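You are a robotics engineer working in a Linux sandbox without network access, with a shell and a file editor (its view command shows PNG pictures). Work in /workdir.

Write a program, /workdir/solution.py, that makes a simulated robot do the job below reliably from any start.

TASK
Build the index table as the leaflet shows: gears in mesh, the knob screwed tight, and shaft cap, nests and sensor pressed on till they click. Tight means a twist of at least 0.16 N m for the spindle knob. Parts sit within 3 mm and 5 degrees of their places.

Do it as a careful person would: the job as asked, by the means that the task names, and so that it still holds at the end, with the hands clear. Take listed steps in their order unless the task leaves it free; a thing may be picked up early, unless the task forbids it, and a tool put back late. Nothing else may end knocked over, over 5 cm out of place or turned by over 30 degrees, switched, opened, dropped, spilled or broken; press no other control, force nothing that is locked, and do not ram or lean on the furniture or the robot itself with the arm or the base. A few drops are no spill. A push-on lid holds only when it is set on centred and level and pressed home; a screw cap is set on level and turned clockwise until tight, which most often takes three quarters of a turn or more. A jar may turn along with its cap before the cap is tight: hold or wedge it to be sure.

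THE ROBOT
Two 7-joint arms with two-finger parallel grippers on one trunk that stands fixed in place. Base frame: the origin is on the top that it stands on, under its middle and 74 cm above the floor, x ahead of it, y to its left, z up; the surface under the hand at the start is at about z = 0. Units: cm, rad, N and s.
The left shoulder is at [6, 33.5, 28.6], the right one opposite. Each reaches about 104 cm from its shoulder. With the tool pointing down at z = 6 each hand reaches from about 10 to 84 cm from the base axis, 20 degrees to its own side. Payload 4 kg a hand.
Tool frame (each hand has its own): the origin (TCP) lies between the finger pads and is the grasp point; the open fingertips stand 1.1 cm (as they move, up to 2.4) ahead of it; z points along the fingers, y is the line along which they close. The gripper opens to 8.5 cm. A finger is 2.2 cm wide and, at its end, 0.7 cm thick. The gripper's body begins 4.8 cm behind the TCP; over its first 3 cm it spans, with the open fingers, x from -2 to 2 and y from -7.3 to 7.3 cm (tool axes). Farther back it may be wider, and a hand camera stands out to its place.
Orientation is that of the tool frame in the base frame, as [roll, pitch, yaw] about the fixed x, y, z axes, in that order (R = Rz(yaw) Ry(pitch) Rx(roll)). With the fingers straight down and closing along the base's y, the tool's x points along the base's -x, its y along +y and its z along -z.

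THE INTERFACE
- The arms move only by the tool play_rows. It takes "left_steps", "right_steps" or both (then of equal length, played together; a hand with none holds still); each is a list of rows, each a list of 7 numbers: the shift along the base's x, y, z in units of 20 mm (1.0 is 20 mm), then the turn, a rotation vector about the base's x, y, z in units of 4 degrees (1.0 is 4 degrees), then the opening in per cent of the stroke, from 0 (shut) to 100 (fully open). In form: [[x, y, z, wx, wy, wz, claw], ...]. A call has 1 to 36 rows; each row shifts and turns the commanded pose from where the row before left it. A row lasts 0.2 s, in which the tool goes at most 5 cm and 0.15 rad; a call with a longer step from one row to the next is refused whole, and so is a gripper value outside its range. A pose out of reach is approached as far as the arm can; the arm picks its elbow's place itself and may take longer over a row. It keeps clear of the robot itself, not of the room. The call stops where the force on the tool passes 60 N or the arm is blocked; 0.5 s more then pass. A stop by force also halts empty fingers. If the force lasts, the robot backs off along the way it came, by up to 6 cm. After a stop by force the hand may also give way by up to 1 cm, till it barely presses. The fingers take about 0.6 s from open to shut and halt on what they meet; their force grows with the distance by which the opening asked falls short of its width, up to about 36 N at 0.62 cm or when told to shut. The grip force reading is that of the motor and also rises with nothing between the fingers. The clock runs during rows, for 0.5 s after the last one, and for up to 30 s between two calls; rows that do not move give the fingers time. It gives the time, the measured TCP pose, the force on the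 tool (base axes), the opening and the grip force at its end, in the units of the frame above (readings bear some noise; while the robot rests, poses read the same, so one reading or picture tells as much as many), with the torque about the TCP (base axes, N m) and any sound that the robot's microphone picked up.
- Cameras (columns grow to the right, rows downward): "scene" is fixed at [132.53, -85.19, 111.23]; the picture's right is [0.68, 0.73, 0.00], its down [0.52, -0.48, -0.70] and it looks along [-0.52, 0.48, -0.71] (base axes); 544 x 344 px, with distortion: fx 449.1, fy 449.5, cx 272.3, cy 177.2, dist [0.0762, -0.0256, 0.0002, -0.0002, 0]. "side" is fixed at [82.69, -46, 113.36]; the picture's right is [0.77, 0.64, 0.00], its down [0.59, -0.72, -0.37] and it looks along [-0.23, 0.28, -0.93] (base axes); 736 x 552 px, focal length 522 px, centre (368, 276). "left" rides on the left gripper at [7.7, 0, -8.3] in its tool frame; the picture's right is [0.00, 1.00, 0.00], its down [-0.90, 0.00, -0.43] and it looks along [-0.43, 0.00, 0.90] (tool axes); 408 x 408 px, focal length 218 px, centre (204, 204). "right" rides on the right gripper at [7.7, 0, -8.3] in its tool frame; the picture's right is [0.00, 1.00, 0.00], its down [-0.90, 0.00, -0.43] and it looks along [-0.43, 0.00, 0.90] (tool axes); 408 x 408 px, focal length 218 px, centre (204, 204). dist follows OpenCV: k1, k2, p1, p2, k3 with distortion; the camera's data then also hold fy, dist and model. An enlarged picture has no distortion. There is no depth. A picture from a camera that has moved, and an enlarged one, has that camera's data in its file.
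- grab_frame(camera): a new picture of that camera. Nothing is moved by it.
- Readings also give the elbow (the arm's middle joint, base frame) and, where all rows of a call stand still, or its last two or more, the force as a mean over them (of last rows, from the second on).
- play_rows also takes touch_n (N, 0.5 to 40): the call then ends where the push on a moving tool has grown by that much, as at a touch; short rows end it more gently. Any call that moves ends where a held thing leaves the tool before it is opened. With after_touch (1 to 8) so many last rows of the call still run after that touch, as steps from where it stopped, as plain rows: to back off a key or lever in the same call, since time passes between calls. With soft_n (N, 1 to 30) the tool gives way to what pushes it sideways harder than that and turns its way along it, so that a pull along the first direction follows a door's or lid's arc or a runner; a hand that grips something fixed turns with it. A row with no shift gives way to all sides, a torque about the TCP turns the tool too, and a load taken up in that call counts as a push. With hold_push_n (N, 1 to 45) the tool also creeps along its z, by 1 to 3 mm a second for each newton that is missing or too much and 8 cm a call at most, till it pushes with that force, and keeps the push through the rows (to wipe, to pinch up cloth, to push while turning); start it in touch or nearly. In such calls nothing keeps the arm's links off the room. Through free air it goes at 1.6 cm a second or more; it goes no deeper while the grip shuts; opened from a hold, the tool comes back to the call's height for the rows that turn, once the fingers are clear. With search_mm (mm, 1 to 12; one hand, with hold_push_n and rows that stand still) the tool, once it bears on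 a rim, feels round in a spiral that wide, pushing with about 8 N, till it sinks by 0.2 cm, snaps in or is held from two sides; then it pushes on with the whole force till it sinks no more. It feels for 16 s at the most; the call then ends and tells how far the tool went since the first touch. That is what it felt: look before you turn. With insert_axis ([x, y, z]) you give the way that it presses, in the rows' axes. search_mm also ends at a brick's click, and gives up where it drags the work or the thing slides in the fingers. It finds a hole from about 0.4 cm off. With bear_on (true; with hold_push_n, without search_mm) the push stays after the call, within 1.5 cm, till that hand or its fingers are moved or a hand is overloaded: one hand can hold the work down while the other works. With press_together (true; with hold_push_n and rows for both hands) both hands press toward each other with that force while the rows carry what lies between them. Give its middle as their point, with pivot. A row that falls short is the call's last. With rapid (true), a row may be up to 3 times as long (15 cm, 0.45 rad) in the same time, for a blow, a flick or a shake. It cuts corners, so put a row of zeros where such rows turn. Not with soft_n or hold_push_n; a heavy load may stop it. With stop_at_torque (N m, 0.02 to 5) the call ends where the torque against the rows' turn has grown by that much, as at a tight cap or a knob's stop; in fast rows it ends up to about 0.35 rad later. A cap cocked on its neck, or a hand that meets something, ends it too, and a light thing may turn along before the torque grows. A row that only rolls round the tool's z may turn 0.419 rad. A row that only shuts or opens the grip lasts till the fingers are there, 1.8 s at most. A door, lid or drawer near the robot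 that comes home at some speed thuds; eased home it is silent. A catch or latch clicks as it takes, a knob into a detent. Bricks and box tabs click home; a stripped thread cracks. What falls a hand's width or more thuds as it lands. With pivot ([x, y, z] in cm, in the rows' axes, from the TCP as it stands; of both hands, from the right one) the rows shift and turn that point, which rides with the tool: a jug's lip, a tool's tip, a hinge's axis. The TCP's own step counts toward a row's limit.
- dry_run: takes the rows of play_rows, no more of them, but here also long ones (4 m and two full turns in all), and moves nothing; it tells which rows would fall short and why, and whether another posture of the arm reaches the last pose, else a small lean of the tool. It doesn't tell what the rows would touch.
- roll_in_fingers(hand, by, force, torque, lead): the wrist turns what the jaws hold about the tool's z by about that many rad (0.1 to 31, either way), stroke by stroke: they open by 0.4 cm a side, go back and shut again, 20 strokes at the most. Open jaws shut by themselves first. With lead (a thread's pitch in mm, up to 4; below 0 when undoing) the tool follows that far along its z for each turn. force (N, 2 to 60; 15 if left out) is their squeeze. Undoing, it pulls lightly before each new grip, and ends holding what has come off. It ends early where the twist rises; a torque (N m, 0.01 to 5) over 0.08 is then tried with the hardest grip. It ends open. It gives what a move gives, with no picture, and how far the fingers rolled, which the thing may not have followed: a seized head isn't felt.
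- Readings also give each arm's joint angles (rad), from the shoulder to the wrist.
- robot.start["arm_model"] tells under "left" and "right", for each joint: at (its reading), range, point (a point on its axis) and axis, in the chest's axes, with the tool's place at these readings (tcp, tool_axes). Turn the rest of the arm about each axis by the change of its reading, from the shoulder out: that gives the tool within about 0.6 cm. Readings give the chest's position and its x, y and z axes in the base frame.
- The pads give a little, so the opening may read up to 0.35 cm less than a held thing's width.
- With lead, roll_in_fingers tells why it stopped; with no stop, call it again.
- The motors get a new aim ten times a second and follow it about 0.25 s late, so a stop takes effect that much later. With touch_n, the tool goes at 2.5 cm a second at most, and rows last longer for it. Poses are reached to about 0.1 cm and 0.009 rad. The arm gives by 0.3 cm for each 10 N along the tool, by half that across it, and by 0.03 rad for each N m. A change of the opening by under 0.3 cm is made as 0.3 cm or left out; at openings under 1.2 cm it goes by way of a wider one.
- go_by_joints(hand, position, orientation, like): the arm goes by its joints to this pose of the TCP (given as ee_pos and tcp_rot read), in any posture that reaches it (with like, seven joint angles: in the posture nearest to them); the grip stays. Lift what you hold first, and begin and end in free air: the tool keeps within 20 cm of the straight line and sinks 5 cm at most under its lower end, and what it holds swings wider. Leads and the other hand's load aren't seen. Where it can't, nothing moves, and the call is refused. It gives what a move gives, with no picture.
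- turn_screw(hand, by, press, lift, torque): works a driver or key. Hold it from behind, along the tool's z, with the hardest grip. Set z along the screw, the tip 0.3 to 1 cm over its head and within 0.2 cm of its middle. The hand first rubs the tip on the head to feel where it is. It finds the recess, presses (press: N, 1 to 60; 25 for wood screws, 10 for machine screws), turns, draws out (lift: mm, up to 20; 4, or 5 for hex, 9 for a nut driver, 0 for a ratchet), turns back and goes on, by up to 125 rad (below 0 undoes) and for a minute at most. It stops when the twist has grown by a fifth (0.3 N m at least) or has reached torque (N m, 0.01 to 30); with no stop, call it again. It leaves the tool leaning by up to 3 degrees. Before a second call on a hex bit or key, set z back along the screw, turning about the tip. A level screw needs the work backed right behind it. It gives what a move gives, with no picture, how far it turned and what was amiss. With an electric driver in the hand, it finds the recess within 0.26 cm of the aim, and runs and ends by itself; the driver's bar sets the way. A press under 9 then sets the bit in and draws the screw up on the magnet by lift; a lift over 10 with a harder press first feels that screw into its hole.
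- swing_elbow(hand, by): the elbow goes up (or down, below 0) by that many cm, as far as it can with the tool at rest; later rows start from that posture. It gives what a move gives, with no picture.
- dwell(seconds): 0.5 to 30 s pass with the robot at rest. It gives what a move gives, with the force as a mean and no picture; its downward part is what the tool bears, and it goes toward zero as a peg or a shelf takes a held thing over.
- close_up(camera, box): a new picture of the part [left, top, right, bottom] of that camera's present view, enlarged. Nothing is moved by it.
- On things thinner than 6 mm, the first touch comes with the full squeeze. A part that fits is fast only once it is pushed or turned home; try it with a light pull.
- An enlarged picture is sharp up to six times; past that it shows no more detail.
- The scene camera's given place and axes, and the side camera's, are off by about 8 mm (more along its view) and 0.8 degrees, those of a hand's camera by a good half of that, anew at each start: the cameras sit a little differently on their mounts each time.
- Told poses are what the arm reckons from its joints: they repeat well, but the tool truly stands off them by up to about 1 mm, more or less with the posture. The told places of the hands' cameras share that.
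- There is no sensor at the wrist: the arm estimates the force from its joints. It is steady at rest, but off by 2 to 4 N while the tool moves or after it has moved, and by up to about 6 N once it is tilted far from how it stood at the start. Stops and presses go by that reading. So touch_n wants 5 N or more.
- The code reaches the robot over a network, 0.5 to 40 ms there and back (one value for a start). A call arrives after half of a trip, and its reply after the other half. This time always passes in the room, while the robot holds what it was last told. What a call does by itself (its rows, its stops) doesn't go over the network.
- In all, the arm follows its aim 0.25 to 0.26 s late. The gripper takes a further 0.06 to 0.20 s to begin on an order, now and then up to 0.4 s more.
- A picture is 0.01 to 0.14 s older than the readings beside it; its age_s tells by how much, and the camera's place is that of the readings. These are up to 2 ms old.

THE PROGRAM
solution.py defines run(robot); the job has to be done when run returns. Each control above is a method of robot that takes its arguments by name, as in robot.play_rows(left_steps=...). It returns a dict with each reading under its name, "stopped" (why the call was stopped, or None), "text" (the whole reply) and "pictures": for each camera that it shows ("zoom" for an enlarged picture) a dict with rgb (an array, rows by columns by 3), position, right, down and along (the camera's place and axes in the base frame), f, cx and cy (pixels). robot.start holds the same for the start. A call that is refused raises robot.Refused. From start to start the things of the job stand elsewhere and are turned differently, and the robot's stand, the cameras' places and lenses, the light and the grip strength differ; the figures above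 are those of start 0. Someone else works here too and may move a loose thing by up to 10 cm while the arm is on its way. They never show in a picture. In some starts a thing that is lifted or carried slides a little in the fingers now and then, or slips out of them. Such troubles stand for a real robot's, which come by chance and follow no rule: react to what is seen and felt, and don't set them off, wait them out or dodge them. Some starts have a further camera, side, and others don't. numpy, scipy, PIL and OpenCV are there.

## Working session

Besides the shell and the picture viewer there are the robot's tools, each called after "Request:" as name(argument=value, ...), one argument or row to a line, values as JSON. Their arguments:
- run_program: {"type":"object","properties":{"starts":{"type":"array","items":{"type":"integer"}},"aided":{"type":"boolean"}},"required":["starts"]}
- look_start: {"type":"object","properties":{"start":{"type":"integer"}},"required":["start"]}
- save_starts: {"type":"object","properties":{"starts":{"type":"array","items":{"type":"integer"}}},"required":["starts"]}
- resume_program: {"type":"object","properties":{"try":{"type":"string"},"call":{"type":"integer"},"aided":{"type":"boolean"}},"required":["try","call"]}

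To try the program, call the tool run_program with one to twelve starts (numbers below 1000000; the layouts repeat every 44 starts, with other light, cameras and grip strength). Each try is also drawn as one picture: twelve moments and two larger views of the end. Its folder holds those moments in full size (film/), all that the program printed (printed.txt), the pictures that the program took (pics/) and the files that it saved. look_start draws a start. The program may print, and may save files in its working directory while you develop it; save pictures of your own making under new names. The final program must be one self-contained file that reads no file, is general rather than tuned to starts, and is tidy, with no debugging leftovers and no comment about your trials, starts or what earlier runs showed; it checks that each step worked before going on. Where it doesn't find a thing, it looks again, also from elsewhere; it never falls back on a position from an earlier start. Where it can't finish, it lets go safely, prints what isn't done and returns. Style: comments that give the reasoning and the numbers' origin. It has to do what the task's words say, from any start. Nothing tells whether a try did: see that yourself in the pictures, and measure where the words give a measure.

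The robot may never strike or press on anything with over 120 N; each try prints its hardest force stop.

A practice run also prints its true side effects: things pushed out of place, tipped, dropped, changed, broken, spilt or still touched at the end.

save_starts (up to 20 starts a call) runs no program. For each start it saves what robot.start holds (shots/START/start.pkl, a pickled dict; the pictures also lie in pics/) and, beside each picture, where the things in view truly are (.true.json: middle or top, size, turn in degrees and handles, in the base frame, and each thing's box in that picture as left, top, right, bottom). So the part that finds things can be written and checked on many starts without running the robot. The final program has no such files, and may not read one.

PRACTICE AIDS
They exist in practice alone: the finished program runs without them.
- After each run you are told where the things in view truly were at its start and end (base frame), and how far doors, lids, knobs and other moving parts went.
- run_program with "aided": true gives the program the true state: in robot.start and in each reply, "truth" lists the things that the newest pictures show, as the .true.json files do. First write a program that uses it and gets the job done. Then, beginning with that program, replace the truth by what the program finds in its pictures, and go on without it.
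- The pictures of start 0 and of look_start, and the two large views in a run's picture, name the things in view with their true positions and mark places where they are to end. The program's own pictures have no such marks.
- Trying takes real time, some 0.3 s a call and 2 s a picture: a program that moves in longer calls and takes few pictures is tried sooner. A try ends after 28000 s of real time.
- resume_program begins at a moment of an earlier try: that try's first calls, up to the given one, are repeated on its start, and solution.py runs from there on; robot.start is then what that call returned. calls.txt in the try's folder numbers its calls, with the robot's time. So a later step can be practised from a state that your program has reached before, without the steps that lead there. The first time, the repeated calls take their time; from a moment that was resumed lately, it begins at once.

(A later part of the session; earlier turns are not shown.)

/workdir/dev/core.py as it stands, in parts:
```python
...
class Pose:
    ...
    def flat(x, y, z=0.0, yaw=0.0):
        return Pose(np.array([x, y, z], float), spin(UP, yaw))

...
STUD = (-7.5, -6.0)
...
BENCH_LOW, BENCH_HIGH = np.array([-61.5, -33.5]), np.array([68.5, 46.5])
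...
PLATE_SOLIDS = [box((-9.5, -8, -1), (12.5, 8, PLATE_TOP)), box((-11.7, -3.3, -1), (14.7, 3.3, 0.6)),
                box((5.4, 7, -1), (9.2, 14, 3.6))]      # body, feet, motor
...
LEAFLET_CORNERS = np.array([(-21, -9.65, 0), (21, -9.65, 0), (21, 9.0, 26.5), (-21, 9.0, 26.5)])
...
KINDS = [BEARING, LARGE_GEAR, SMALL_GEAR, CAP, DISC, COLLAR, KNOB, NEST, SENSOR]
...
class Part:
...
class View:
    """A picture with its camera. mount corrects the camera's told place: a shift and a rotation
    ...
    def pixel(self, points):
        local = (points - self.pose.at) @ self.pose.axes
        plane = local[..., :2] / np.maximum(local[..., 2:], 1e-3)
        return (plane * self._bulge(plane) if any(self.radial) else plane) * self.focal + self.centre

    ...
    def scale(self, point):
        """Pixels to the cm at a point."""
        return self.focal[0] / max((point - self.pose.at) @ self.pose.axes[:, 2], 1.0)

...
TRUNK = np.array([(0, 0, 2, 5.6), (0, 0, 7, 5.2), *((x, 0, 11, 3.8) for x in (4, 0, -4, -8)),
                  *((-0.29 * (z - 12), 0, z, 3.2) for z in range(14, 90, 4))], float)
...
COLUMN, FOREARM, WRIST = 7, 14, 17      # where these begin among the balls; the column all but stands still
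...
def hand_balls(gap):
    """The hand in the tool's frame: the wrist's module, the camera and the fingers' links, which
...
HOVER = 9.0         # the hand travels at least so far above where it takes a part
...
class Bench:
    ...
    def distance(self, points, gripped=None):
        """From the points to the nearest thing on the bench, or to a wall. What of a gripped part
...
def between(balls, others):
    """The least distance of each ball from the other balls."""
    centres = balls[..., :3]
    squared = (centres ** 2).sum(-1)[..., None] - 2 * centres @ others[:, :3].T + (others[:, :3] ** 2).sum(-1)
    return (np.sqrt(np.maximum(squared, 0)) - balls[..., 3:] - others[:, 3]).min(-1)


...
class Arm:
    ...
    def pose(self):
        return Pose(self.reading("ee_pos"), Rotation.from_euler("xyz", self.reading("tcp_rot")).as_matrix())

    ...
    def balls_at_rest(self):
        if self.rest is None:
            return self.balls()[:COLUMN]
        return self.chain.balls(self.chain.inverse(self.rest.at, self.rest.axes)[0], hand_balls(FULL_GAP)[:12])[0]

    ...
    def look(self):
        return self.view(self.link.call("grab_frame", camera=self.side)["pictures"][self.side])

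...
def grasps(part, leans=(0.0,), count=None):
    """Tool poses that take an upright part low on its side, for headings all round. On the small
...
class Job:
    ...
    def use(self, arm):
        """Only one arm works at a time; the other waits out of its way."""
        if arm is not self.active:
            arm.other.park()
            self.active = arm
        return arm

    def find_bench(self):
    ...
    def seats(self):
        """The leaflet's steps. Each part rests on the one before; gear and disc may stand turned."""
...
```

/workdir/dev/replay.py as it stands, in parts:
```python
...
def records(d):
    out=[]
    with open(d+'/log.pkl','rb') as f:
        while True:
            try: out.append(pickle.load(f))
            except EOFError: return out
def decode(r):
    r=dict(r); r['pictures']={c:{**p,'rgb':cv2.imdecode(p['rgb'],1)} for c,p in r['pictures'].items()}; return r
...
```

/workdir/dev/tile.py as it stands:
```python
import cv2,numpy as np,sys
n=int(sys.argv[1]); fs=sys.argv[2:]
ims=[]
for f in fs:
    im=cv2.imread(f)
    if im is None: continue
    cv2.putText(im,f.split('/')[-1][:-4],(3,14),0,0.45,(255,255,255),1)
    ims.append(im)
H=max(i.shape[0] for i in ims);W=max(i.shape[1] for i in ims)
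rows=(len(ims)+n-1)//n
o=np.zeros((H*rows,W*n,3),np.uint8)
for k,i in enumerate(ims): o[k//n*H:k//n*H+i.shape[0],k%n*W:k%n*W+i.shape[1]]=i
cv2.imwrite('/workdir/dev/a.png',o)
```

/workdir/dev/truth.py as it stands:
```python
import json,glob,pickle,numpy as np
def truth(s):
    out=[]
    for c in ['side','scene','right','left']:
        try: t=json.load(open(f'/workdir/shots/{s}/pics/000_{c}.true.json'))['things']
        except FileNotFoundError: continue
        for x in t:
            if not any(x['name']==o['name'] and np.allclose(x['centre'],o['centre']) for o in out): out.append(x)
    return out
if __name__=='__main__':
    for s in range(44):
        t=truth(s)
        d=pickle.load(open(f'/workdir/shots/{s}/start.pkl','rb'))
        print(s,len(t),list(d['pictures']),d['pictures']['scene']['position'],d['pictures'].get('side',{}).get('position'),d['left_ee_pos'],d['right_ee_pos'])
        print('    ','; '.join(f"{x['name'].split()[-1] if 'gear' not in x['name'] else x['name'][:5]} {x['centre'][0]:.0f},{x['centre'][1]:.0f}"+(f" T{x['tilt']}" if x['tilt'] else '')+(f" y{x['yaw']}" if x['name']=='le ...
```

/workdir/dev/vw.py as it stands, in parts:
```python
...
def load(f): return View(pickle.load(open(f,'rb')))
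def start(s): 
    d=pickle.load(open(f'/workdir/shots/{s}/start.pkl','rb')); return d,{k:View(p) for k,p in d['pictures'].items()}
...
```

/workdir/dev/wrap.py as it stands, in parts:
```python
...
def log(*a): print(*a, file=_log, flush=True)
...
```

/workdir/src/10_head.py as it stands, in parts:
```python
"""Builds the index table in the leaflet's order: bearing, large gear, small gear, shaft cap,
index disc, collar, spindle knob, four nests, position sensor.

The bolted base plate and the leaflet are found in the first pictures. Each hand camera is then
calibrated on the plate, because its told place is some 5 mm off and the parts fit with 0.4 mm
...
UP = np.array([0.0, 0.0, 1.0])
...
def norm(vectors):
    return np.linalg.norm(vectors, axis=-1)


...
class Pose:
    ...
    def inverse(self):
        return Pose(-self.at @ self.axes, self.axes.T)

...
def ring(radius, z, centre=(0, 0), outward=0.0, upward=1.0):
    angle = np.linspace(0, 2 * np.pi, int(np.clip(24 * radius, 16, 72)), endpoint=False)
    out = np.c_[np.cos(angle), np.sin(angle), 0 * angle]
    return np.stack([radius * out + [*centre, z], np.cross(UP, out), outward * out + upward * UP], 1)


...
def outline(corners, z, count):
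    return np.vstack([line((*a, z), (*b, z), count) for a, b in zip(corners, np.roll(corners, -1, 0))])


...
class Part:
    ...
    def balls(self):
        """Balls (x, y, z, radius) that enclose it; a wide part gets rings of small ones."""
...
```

View /workdir/dev/a.png

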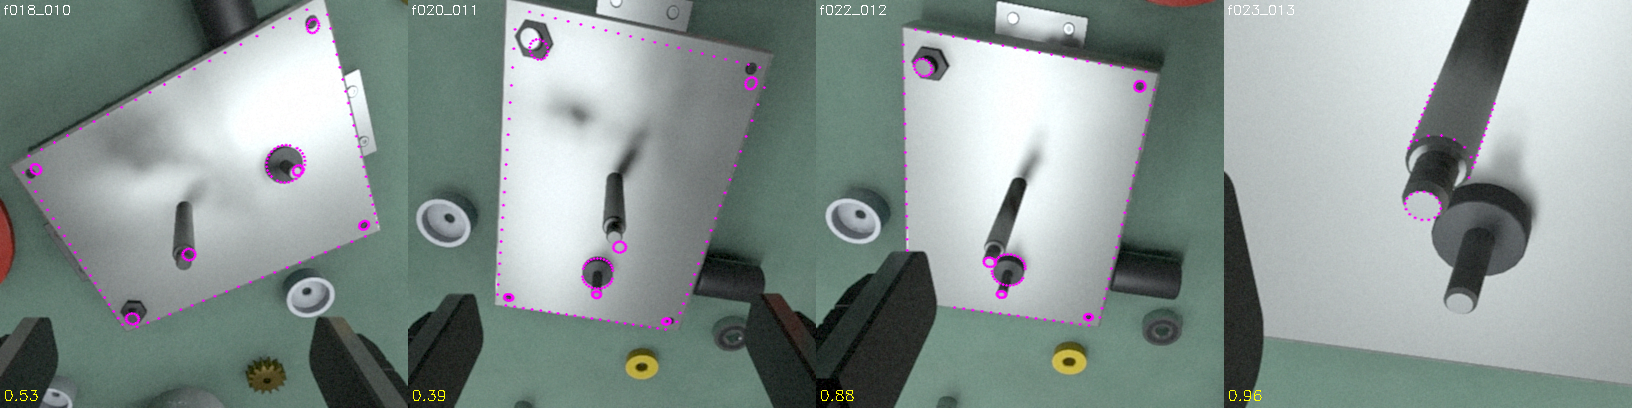

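View /workdir/start0/pics/000_side.png

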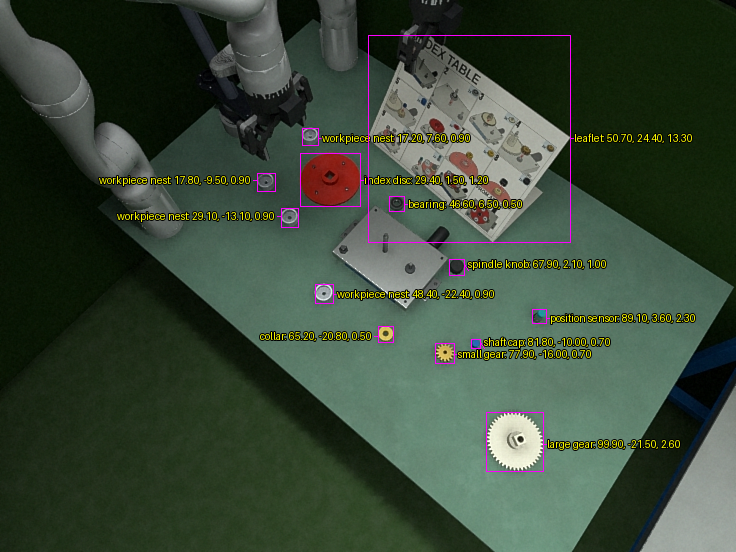

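```bash
cd /workdir; cat runs/010_start3/dev.txt | grep -v "blob" | cut -c1-260 | sed -n 1,80p; ls runs/010_start3; ls dev | head -50
```

```text
STEP bearing t 78.0
   hold #60 left [ 0.08  0.01 -0.07] [0.17 0.22 0.  ] gap 3.6
   down None above 2.10 [ 0.1  0.2 -0.2] gap 3.6
   inspect (array([-0.02,  0.03,  0.02]), np.float64(-0.0))
STEP large gear t 103.2
   hold #76 left [-0.06  0.03  0.08] [0.14 0.33 0.06] gap 3.4
   #78 t=126.8 play_rows {'touch_n': 7} stopped in row 34 (left hand): the force on the tool changed by as much as was asked; the commanded pose now lies on the row's line, as far along as the tool got
   down stopped in row 34 (left hand): the force on the tool changed by as much as was asked; the commanded pose now lies on the row's line, as far along as the tool got above -0.10 [-1.2  0.6  1.1] gap 3.4
   inspect (array([-0.01,  0.  , -0.17]), np.float64(0.2))
STEP small gear t 129.4
   hold #92 left [-0.03  0.03  0.01] [-0.03 -0.03 -0.02] gap 3.92
   down None above -0.04 [-1.3  0.2  2.6] gap 3.92
   inspect (array([-0.02,  0.  , -0.01]), np.float64(-0.9))
STEP shaft cap t 153.4
   hold #109 right [-0.07 -0.02  0.06] [ 0.04  0.28 -0.  ] gap 1.75
   down None above -0.03 [-3.  -1.7  4.9] gap 1.75
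   #112 t=181.1 play_rows {'hold_push_n': 28} heard: snap
   press above -0.13 [-4.9 -9.8 28. ] gap 1.75
   inspect (array([ 0.02, -0.03, -0.18]), np.float64(0.0))
STEP index disc t 184.3
   hold #127 left [ 0.03  0.04 -0.02] [ 0.03 -0.23  0.03] gap 4.2
   #129 t=211.1 play_rows {'touch_n': 7} stopped in row 22 (left hand): the force on the tool changed by as much as was asked; the commanded pose now lies on the row's line, as far along as the tool got
   down stopped in row 22 (left hand): the force on the tool changed by as much as was asked; the commanded pose now lies on the row's line, as far along as the tool got above -0.12 [-0.6  0.4 -3.7] gap 4.2
   inspect (array([ 0.01,  0.03, -0.11]), np.float64(-0.2))
STEP collar t 213.4
   hold #144 left [-0.01  0.03 -0.01] [ 0.04 -0.03  0.  ] gap 3.15
   #146 t=230.6 play_rows {'touch_n': 7} stopped in row 13 (left hand): the force on the tool changed by as much as was asked; the commanded pose now lies on the row's line, as far along as the tool got
   down stopped in row 13 (left hand): the force on the tool changed by as much as was asked; the commanded pose now lies on the row's line, as far along as the tool got above -0.07 [-1.5 -0.1  1.5] gap 3.15
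   inspect (array([ 0.  ,  0.03, -0.06]), np.float64(0.0))
STEP spindle knob t 232.8
   #161 t=258.8 play_rows {'touch_n': 6} stopped in row 8 (right hand): the force on the tool changed by as much as was asked; the commanded pose now lies on the row's line, as far along as the tool got
  CHANGED the spindle knob was brought nearer
STEP spindle knob t 261.2
  TROUBLE the spindle knob sits askew in the fingers
   #179 t=291.3 play_rows {'touch_n': 6} stopped in row 8 (left hand): the force on the tool changed by as much as was asked; the commanded pose now lies on the row's line, as far along as the tool got
STEP spindle knob t 294.9
  TROUBLE the spindle knob sits askew in the fingers
STEP spindle knob t 317.7
  TROUBLE the spindle knob sits askew in the fingers
   #215 t=337.2 play_rows {'touch_n': 6} stopped in row 8 (left hand): the force on the tool changed by as much as was asked; the commanded pose now lies on the row's line, as far along as the tool got
STEP spindle knob t 340.9
  TROUBLE the spindle knob sits askew in the fingers
STEP spindle knob t 364.2
  TROUBLE the spindle knob sits askew in the fingers
   #251 t=383.6 play_rows {'touch_n': 6} stopped in row 8 (left hand): the force on the tool changed by as much as was asked; the commanded pose now lies on the row's line, as far along as the tool got
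calls.txt
dev.txt
film
film.png
log.pkl
pics
printed.txt
solution.py
a.png
acc.py
b.png
build.sh
c1.py
c2.py
core.py
draw
e.py
f0.txt
f1.txt
fake.py
g1.py
g2.py
g3.py
g4.py
geo.py
kin0.py
lib0.py
plates.pkl
replay.py
sheet.png
sheet.py
t1.py
t2.py
t3.py
t4.py
tile.py
truth.py
vw.py
wrap.py
x005.pkl
x006.pkl
x1.py
x2.py
x3.py
```

```bash
cd /workdir/dev; python replay.py ../runs/010_start3 > /tmp/r.txt 2>&1; tail -3 /tmp/r.txt | cut -c1-200; ls draw | sed -n '/f1[5-9]\|f2/p' | tr '\n' ' '
```

```text
   #251 t=383.6 play_rows {'touch_n': 6} stopped in row 8 (left hand): the force on the tool changed by as much as was asked; the commanded pose now lies on the row's line, as far along as the tool go
not done: spindle knob
real 19 cpu 24 rss 229
f154_074.png f168_075.png f175_076.png f186_077.png f193_078.png f204_079.png f211_080.png f222_081.png f229_082.png f240_083.png f247_084.png 
```

```bash
cd /workdir/dev; python tile.py 4 draw/f154_074.png draw/f168_075.png draw/f175_076.png draw/f193_078.png
```

```text
(no output)
```

View /workdir/dev/a.png

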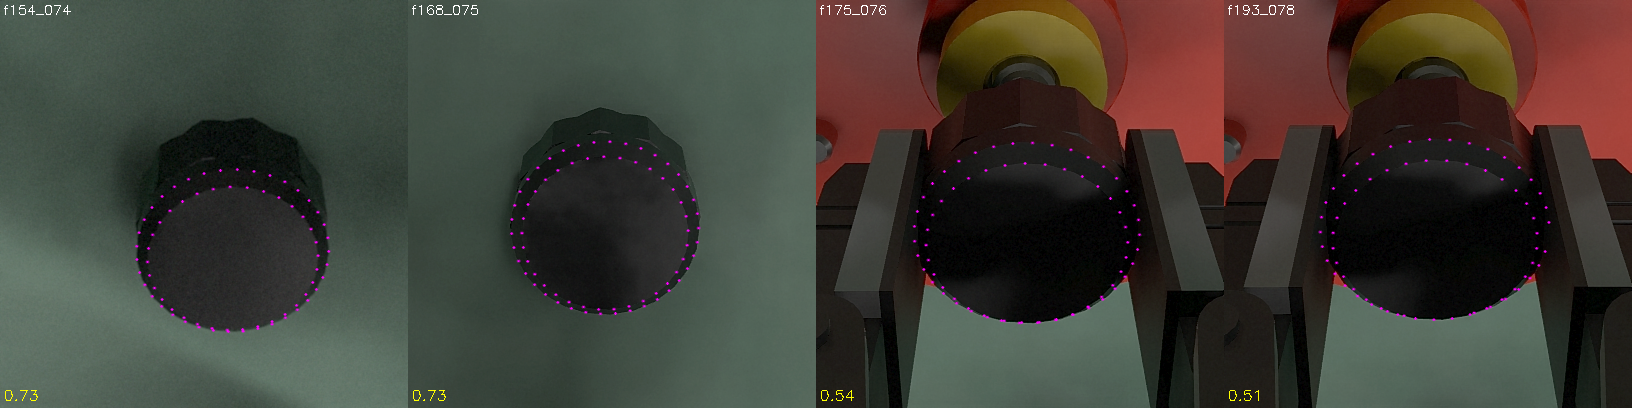

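```bash
cd /workdir/dev; cat > why.py <<'EOF'
import sys,pickle,numpy as np,core
from core import *
from truth import truth
plates=pickle.load(open('/workdir/dev/plates.pkl','rb'))
np.set_printoptions(precision=1,suppress=True,linewidth=200)
class R:
    def __init__(s,n): s.start=pickle.load(open(f'/workdir/shots/{n}/start.pkl','rb'))
def setup(n):
    job=Job(R(n)); T=truth(n)
    lf=[x for x in T if x['name']=='leaflet'][0]
    yaw=np.round(plates[n][1]/(np.pi/4))*np.pi/4; at=plates[n][0]+(0,.6,0)*np.array(yaw==0)
    core.find_plate=lambda v:(Pose.flat(*at[:2],0,yaw),1); core.find_leaflet=lambda v,p:(Pose.flat(*lf['centre'][:2],0,np.radians(lf['yaw'])),1)
    job.find_bench()
    job.bench.loose=[Part(k,Pose.flat(*x['centre'][:2],0,np.radians(x['yaw']))) for x in T for k in KINDS if k.name in x['name']]
    return job
if __name__=='__main__':
    import matplotlib; matplotlib.use('Agg')
EOF
python -c "import matplotlib" 2>&1; cat > map.py <<'EOF'
import sys,cv2
from why import *
ims=[]
for n in map(int,sys.argv[1:]):
    job=setup(n); b=job.bench; im=np.full((440,400,3),255,np.uint8); S=3.0
    px=lambda p:(int(200-p[1]*S),int(360-p[0]*S))
    poly=lambda P,c:cv2.polylines(im,[np.array([px(p) for p in P])],True,c,1,cv2.LINE_AA)
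    rect=lambda l,h:[(l[0],l[1],0),(h[0],l[1],0),(h[0],h[1],0),(l[0],h[1],0)]
    poly(b.plate(rect(BENCH_LOW,BENCH_HIGH)),(0,150,0))
    for s in PLATE_SOLIDS: poly(b.plate(rect(-s[3:5,3],s[:2,3])),(90,90,90))
    poly(b.leaflet(rect((-21,-9.65),(21,9.65))),(200,0,0)); poly(b.leaflet(LEAFLET_CORNERS[:2]),(0,0,200))
    cv2.circle(im,px(b.plate((*STUD,0))),2,(0,0,0),-1)
    for t in TRUNK[:10]: cv2.circle(im,px(t),int(t[3]*S),(0,0,0),1)
    for a in job.arms: cv2.circle(im,px(a.chain.shoulder),int(5.2*S),(0,0,0),2); cv2.drawMarker(im,px(a.rest.at),(0,0,0),0,8)
    for p in b.loose:
        cv2.circle(im,px(p.pose.at),int(p.kind.radius*S),(0,0,255),1,cv2.LINE_AA); cv2.putText(im,p.kind.name.split()[-1][:4] if 'gear' not in p.kind.name else p.kind.name[:2]+'g',px(p.pose.at+(0,-2,0)),0,.35,(0,0,0),1,cv2.LINE_AA)
    cv2.putText(im,str(n),(3,15),0,.6,(0,0,0),2); ims.append(im)
while len(ims)%4: ims.append(ims[0]*0)
cv2.imwrite('a.png',np.vstack([np.hstack(ims[i:i+4]) for i in range(0,len(ims),4)]))
EOF
python map.py 8 13 20 17 39 40 25 41 12 34 21 33
```

```text
Traceback (most recent call last):
  File "<string>", line 1, in <module>
    import matplotlib
ModuleNotFoundError: No module named 'matplotlib'
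```

View /workdir/dev/a.png

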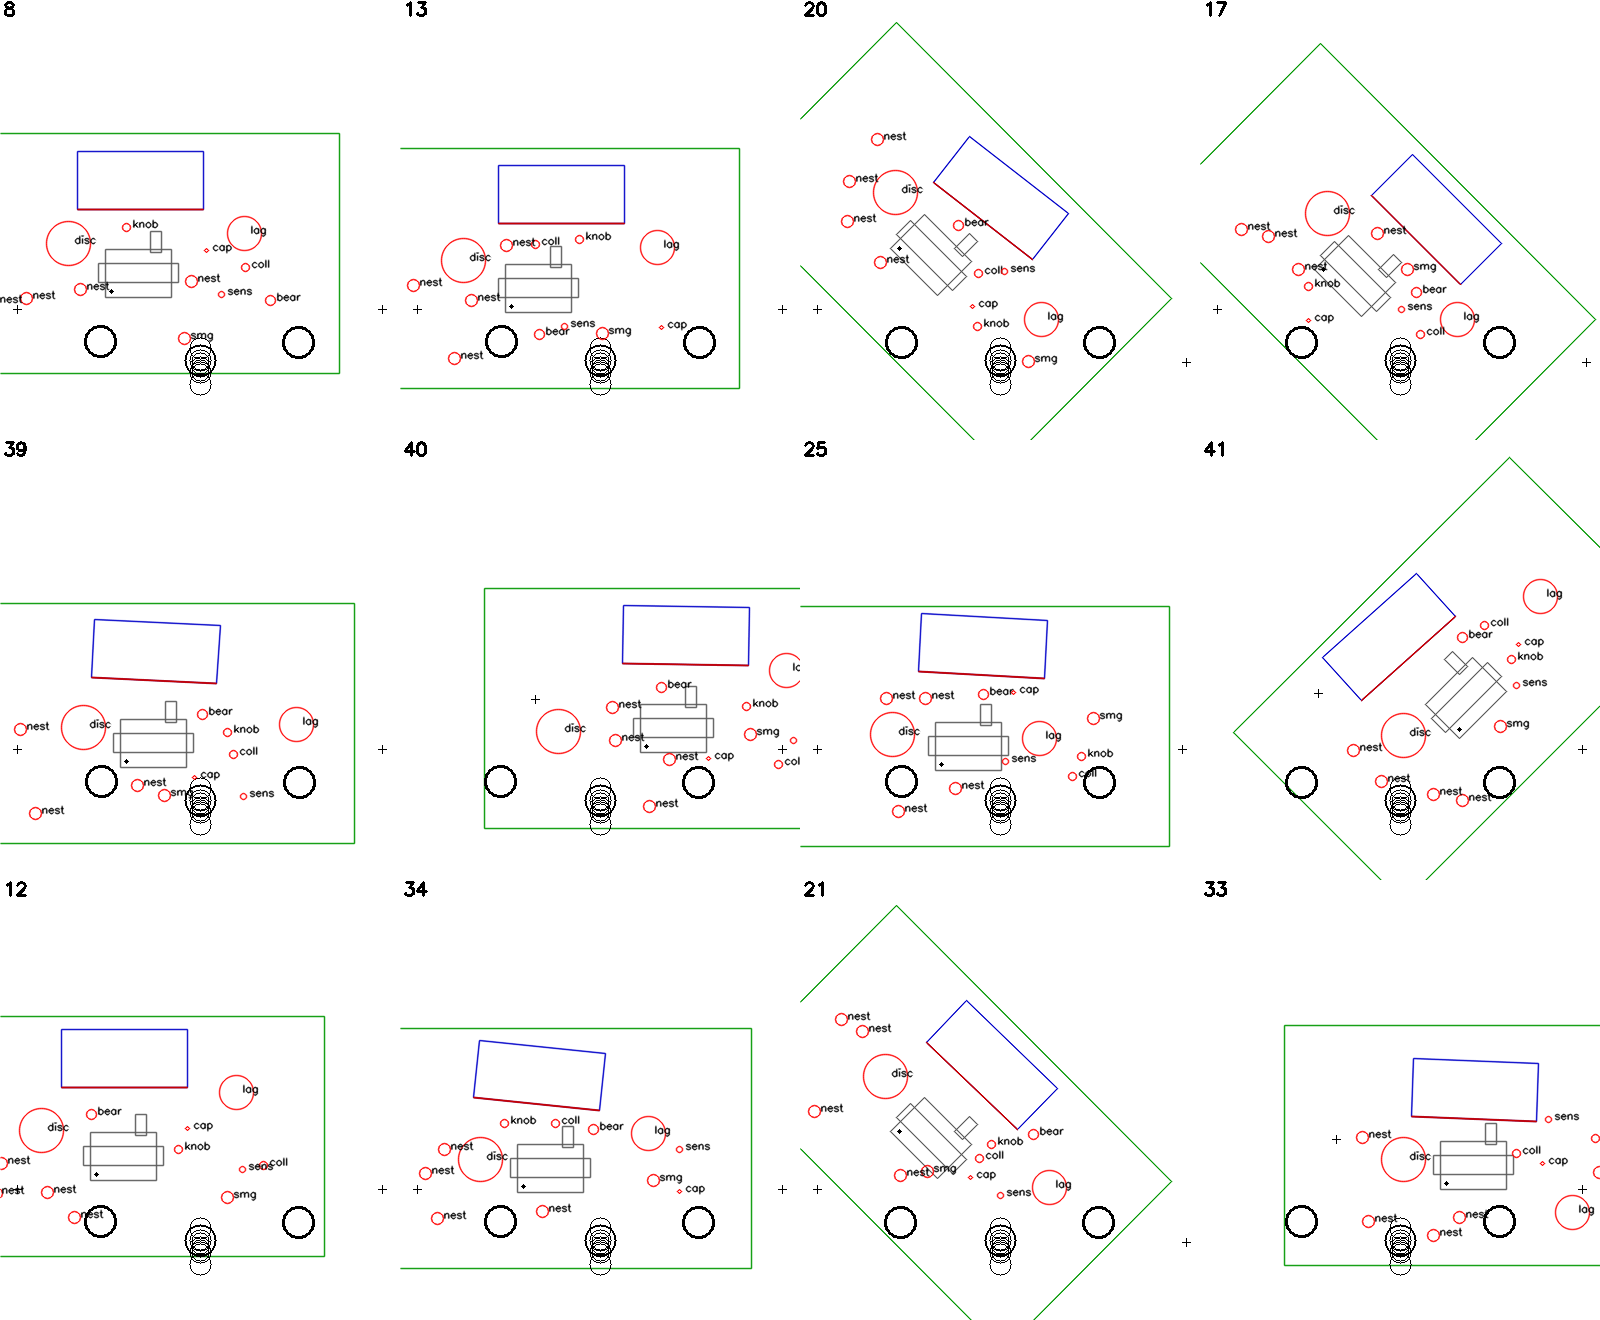

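```bash
cd /workdir/dev; cat > why2.py <<'EOF'
from why import *
def detail(arm,places,axes,gaps,rise,gripped):
    hand=np.vstack([hand_balls(g) for g in gaps]); n=len(places)
    ok=np.ones(n,bool); res=np.full((n,8),9.0); q6=np.zeros(n)
    for lift in np.unique([0,rise/3,2*rise/3,rise]):
        q,f=arm.chain.inverse(places+lift*UP,axes); ok&=f; q6=np.maximum(q6,abs(q[:,6]))
        B=arm.chain.balls(q,hand)
        be=arm.bench.distance(B[...,:3],gripped)-B[...,3]; tr=between(B,TRUNK); ot=between(B,arm.other.balls_at_rest()); own=between(B[:,FOREARM:],B[0,:COLUMN-1])
        low=(arm.chain.balls(q,hand_balls(gaps[-1])[:12])@(0,0,1,-1))[:,COLUMN:].min(1)
        res=np.minimum(res,np.c_[be[:,WRIST:].min(1),be[:,COLUMN:WRIST].min(1),tr[:,WRIST:].min(1),tr[:,COLUMN:WRIST].min(1),ot[:,WRIST:].min(1),ot[:,COLUMN:WRIST].min(1),own.min(1),low])
    return ok,res,q6
def show(job,part,leans,rise=HOVER,lift=0):
    for arm in job.arms:
        P,A,L=grasps(part,leans,36); ok,res,q6=detail(arm,P+lift*UP,A,[part.kind.width+1.2,part.kind.width],rise,part)
        sc=np.where(ok,(res-(0,0,1,1,1,1,1,0)).min(1)-2*np.maximum(q6-2.3,0),-99); 
        for k in np.argsort(-sc)[:2]:
            if sc[k]>-99: print('  ',arm.side,'lean',L[k].round(2),'head %.0f'%np.degrees(np.arctan2(-A[k][1,0],-A[k][0,0])),'benchH benchL trunkH trunkL othH othL own low',res[k],'q6 %.1f'%q6[k])
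for n,name in [(8,'small'),(13,'small'),(20,'small'),(17,'cap'),(39,'cap'),(40,'cap'),(25,'sensor'),(41,'nest')]:
    job=setup(n)
    ps=[p for p in job.bench.loose if name in p.kind.name]
    p=min(ps,key=lambda p:min(norm(p.pose.at[:2]-a.chain.shoulder[:2]) for a in job.arms))
    job.bench.loose=[x for x in job.bench.loose if KINDS.index(x.kind)>KINDS.index(p.kind)]+[p]
    print(n,name,p.pose.at); show(job,p,np.arange(-1.2,1.21,.15))
for n in (12,34):
    job=setup(n); b=job.bench; b.loose=[]
    b.built=[Part(s.kind,b.plate*s.pose) for s in job.seats()]; p=b.built.pop(); print(n,p.pose.at)
    show(job,p,[0.0],10); show(job,p,np.arange(-.6,.61,.15),10)
EOF
OMP_NUM_THREADS=1 python why2.py | sed 's/benchH benchL trunkH trunkL othH othL own low//'
```

```text
8 small [7.1 5.3 0. ]
   left lean 0.75 head -156  [-1.   9.  -0.   9.   9.   9.   9.   1.5] q6 0.3
   left lean 0.6 head -156  [ 0.5  9.  -0.1  9.   9.   9.   9.   2.2] q6 0.5
   right lean 0.45 head -126  [4.2 9.  1.3 9.  7.2 5.3 9.  2.4] q6 0.3
   right lean 0.3 head -126  [4.8 9.  1.3 9.  9.  7.7 9.  2.4] q6 0.4
13 small [ 8.9 -0.8  0. ]
   left lean 0.45 head 168  [4.4 9.  0.4 9.  9.  9.  9.  2.4] q6 0.6
   left lean 0.6 head 168  [4.6 9.  0.3 9.  9.  9.  9.  2.2] q6 0.5
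   right lean 0.45 head 168  [4.4 9.  0.4 9.  9.  9.  9.  2.4] q6 0.8
   right lean 0.6 head 168  [4.6 9.  0.3 9.  9.  9.  9.  2.2] q6 0.6
20 small [-0.5 -9.6  0. ]
   left lean 0.15 head 89  [9.  9.  2.7 3.2 6.3 6.4 9.  2.4] q6 0.1
   left lean 0.15 head 79  [9.  9.  2.6 2.6 6.4 6.8 9.  2.4] q6 0.0
   right lean 0.75 head 29  [9.  9.  0.5 9.  9.  9.  9.  1.5] q6 0.2
   right lean 0.9 head 29  [ 9.   9.   0.6  9.   9.   9.   9.  -0.6] q6 0.1
17 cap [13.1 30.4  0. ]
   left lean 0.75 head 178  [-0.   9.   9.   9.   9.   9.   0.6  1.7] q6 0.0
   left lean 0.75 head 168  [-0.6  9.   9.   9.   9.   9.   0.9  1.7] q6 0.0
   right lean 0.45 head 158  [2.6 9.  9.  9.  1.1 8.  9.  2.4] q6 1.4
   right lean 0.6 head 158  [0.7 9.  9.  9.  1.  9.  9.  2.2] q6 1.2
39 cap [7.6 1.7 0. ]
   left lean 0.3 head -156  [ 1.3  9.  -0.8  9.   9.   9.   9.   2.4] q6 1.1
   left lean 0.45 head -156  [ 0.7  9.  -0.9  9.   9.   9.   9.   2.4] q6 0.8
   right lean 0.3 head -156  [ 1.3  9.  -0.8  9.   9.   9.   9.   2.4] q6 0.7
   right lean 0.45 head -156  [ 0.7  9.  -0.9  9.   9.   9.   9.   2.4] q6 0.6
40 cap [ 13.7 -36.1   0. ]
   left lean 0.3 head -174  [0.2 9.  9.  9.  1.  4.1 9.  2.4] q6 1.4
   left lean 0.45 head -174  [-0.2  9.   9.   9.   1.1  8.   9.   2.4] q6 1.3
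   right lean 0.9 head 96  [-0.5  9.   9.   9.   9.   9.   0.3 -0.4] q6 0.0
   right lean 0.75 head 106  [-0.8  9.   9.   9.   9.   9.   0.5  1.7] q6 0.1
25 sensor [13.  -1.9  0. ]
   left lean 0.6 head 99  [0.2 9.  2.1 9.  5.8 2.8 9.  4.2] q6 0.0
   left lean 0.6 head 109  [0.  9.  2.5 9.  7.8 5.4 9.  4.2] q6 0.1
   right lean 0.6 head -121  [-0.2  9.   2.   9.   9.   9.   9.   4.2] q6 0.1
   right lean 0.45 head 139  [-0.3  9.   3.3  9.   9.   9.   9.   4.4] q6 1.0
41 nest [ -0.3 -20.8   0. ]
   left lean 0.3 head -133  [9.  5.9 6.1 7.7 3.4 5.7 9.  2.4] q6 2.1
   left lean 0.45 head -133  [9.  6.1 4.4 7.9 3.9 9.  9.  2.4] q6 1.7
   right lean 0.45 head -33  [9.  9.  6.  3.6 9.  9.  6.  2.4] q6 0.1
   right lean 0.6 head -23  [9.  9.  7.2 4.1 9.  9.  5.6 2.2] q6 0.1
12 [22.  34.5  3.5]
   right lean 0.0 head 130  [0.7 9.  9.  9.  3.7 3.3 9.  7.8] q6 2.2
   right lean 0.0 head -60  [0.5 9.  9.  9.  2.  3.3 9.  7.8] q6 0.8
   left lean 0.45 head 140  [-0.1  9.   9.   9.   9.   9.   7.4  7.9] q6 0.3
   left lean 0.6 head 130  [-0.4  9.   9.   9.   9.   9.   7.3  7.7] q6 0.3
   right lean 0.0 head 130  [0.7 9.  9.  9.  3.7 3.3 9.  7.8] q6 2.2
   right lean 0.15 head 130  [0.6 9.  9.  9.  4.6 6.4 9.  7.9] q6 2.1
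34 [18.  25.5  3.5]
   right lean 0.0 head 130  [0.7 9.  9.  9.  2.2 1.7 9.  7.7] q6 2.2
   right lean 0.0 head 140  [0.4 9.  9.  9.  2.2 1.7 9.  7.7] q6 2.1
   left lean 0.45 head 140  [-0.1  9.   9.   9.   9.   9.   7.3  7.9] q6 0.1
   left lean 0.45 head 120  [-0.3  9.   9.   9.   9.   9.   6.7  7.9] q6 0.2
   right lean 0.0 head 130  [0.7 9.  9.  9.  2.2 1.7 9.  7.7] q6 2.2
   right lean 0.15 head 130  [0.6 9.  9.  9.  4.3 6.2 9.  7.9] q6 2.1
```

```bash
cd /workdir/dev; cat > tr.py <<'EOF'
from why import *
import cv2
ims=[]
for n,c in [(39,'scene'),(39,'side'),(13,'scene'),(13,'side'),(8,'scene'),(8,'side'),(0,'scene'),(20,'side')]:
    s=R(n).start
    if c not in s['pictures']: continue
    v=View(s['pictures'][c]); u=v.pixel(np.array([2.,0,8])); h=int(v.scale(np.array([0,0,8.]))*16); k=400/(2*h)
    M=np.array([[k,0,200-k*u[0]],[0,k,200-k*u[1]]]); im=cv2.warpAffine((255*(v.rgb[...,::-1]/255)**.6).astype(np.uint8),M,(400,400),flags=cv2.INTER_CUBIC)
    for t in TRUNK[:9]:
        p=M@np.r_[v.pixel(t[:3]),1]; cv2.circle(im,tuple(p.astype(int).tolist()),int(t[3]*v.scale(t[:3])*k),(255,0,255),1)
    cv2.putText(im,f'{n} {c}',(3,15),0,.5,(0,255,255),1); ims.append(im)
while len(ims)%4: ims.append(ims[0]*0)
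cv2.imwrite('a.png',np.vstack([np.hstack(ims[i:i+4]) for i in range(0,len(ims),4)]))
EOF
python tr.py
```

```text
(no output)
```

View /workdir/dev/a.png

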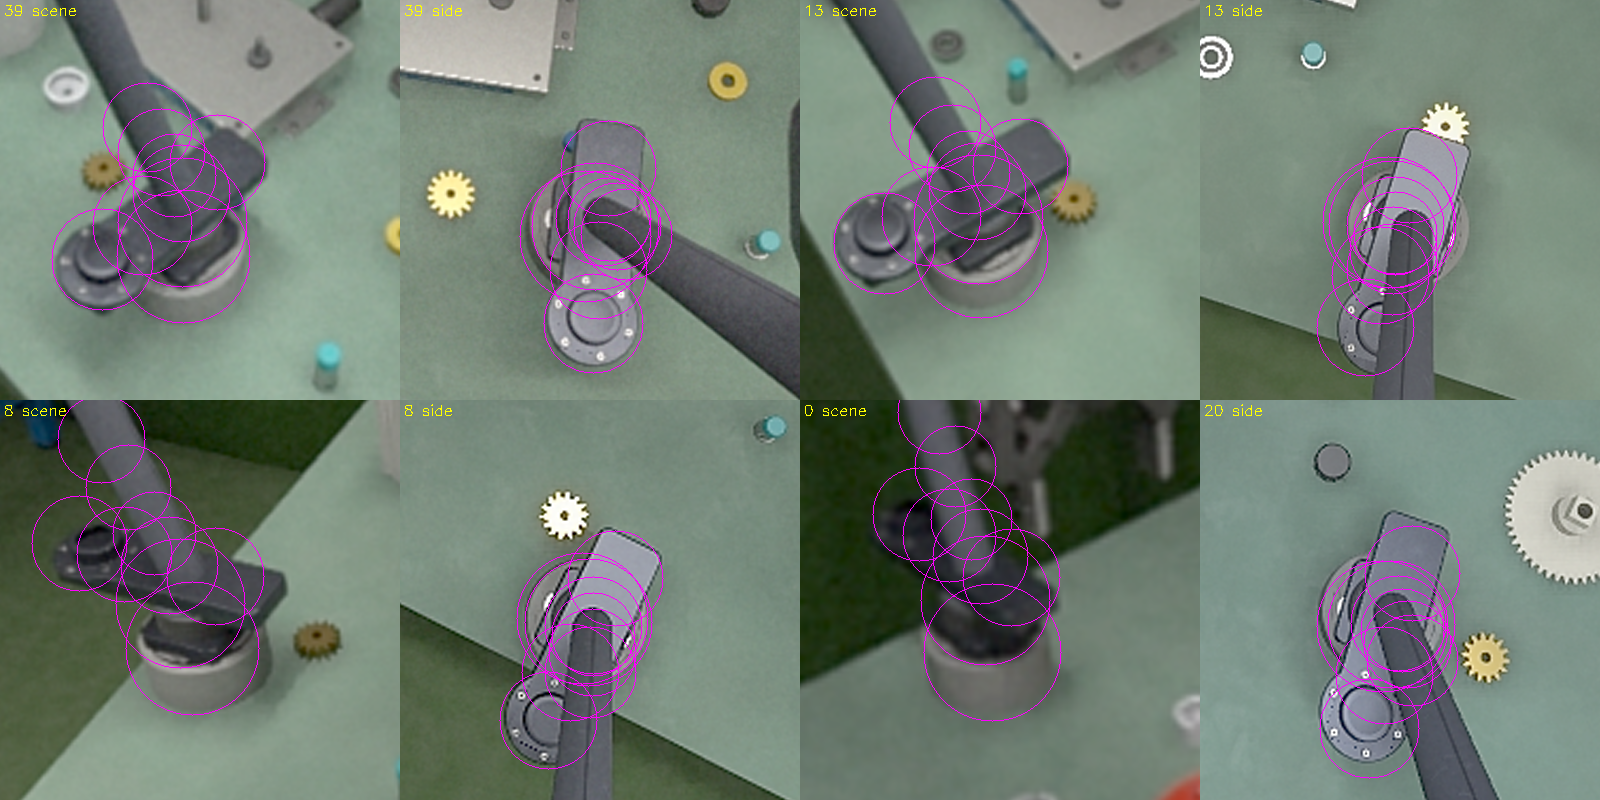

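```bash
cd /workdir/dev; cat > tr2.py <<'EOF'
from why import *
import cv2,glob
from replay import records,decode
c=[]
for d in sorted(glob.glob('../runs/0[01]*/log.pkl')):
    for i,(n,k,r) in enumerate(records(d[:-8])):
        if n=='grab_frame':
            p=list(r['pictures'].values())[0]; l=(np.array([6,0,9.])-p['position'])@np.array([p['right'],p['down'],p['along']]).T
            if l[2]>0 and abs(l[:2]).max()<.65*l[2]: c.append((l[2],d,i,r))
c.sort(key=lambda x:x[0]); ims=[]
lo,hi=np.array([-12,-2.7,9.6]),np.array([8.2,2.7,12.4])
W=[outline(np.array([(lo[0],lo[1]),(hi[0],lo[1]),(hi[0],hi[1]),(lo[0],hi[1])]),z,14) for z in (lo[2],hi[2])]+[ring(5.2,0),ring(5.2,4.5)]
for dist,d,i,r in c[:8]:
    v=View(list(decode(r)['pictures'].values())[0]); u=v.pixel(np.array([2.,0,7])); h=int(v.scale(np.array([0,0,8.]))*13); k=400/(2*h)
    M=np.array([[k,0,200-k*u[0]],[0,k,200-k*u[1]]]); im=cv2.warpAffine((255*(v.rgb[...,::-1]/255)**.5).astype(np.uint8),M,(400,400),flags=cv2.INTER_CUBIC)
    for w,col in zip(W,[(0,255,255),(255,0,255),(0,0,255),(255,255,0)]):
        for p in v.pixel(w[:,0]): cv2.circle(im,tuple((M@np.r_[p,1]).astype(int).tolist()),1,col,-1)
    cv2.putText(im,f'{d[8:-8]} {i} {v.pose.at}',(3,15),0,.45,(0,255,255),1); ims.append(im)
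while len(ims)%4: ims.append(ims[0]*0)
cv2.imwrite('a.png',np.vstack([np.hstack(ims[i:i+4]) for i in range(0,len(ims),4)]))
EOF
python tr2.py
```

```text
(no output)
```

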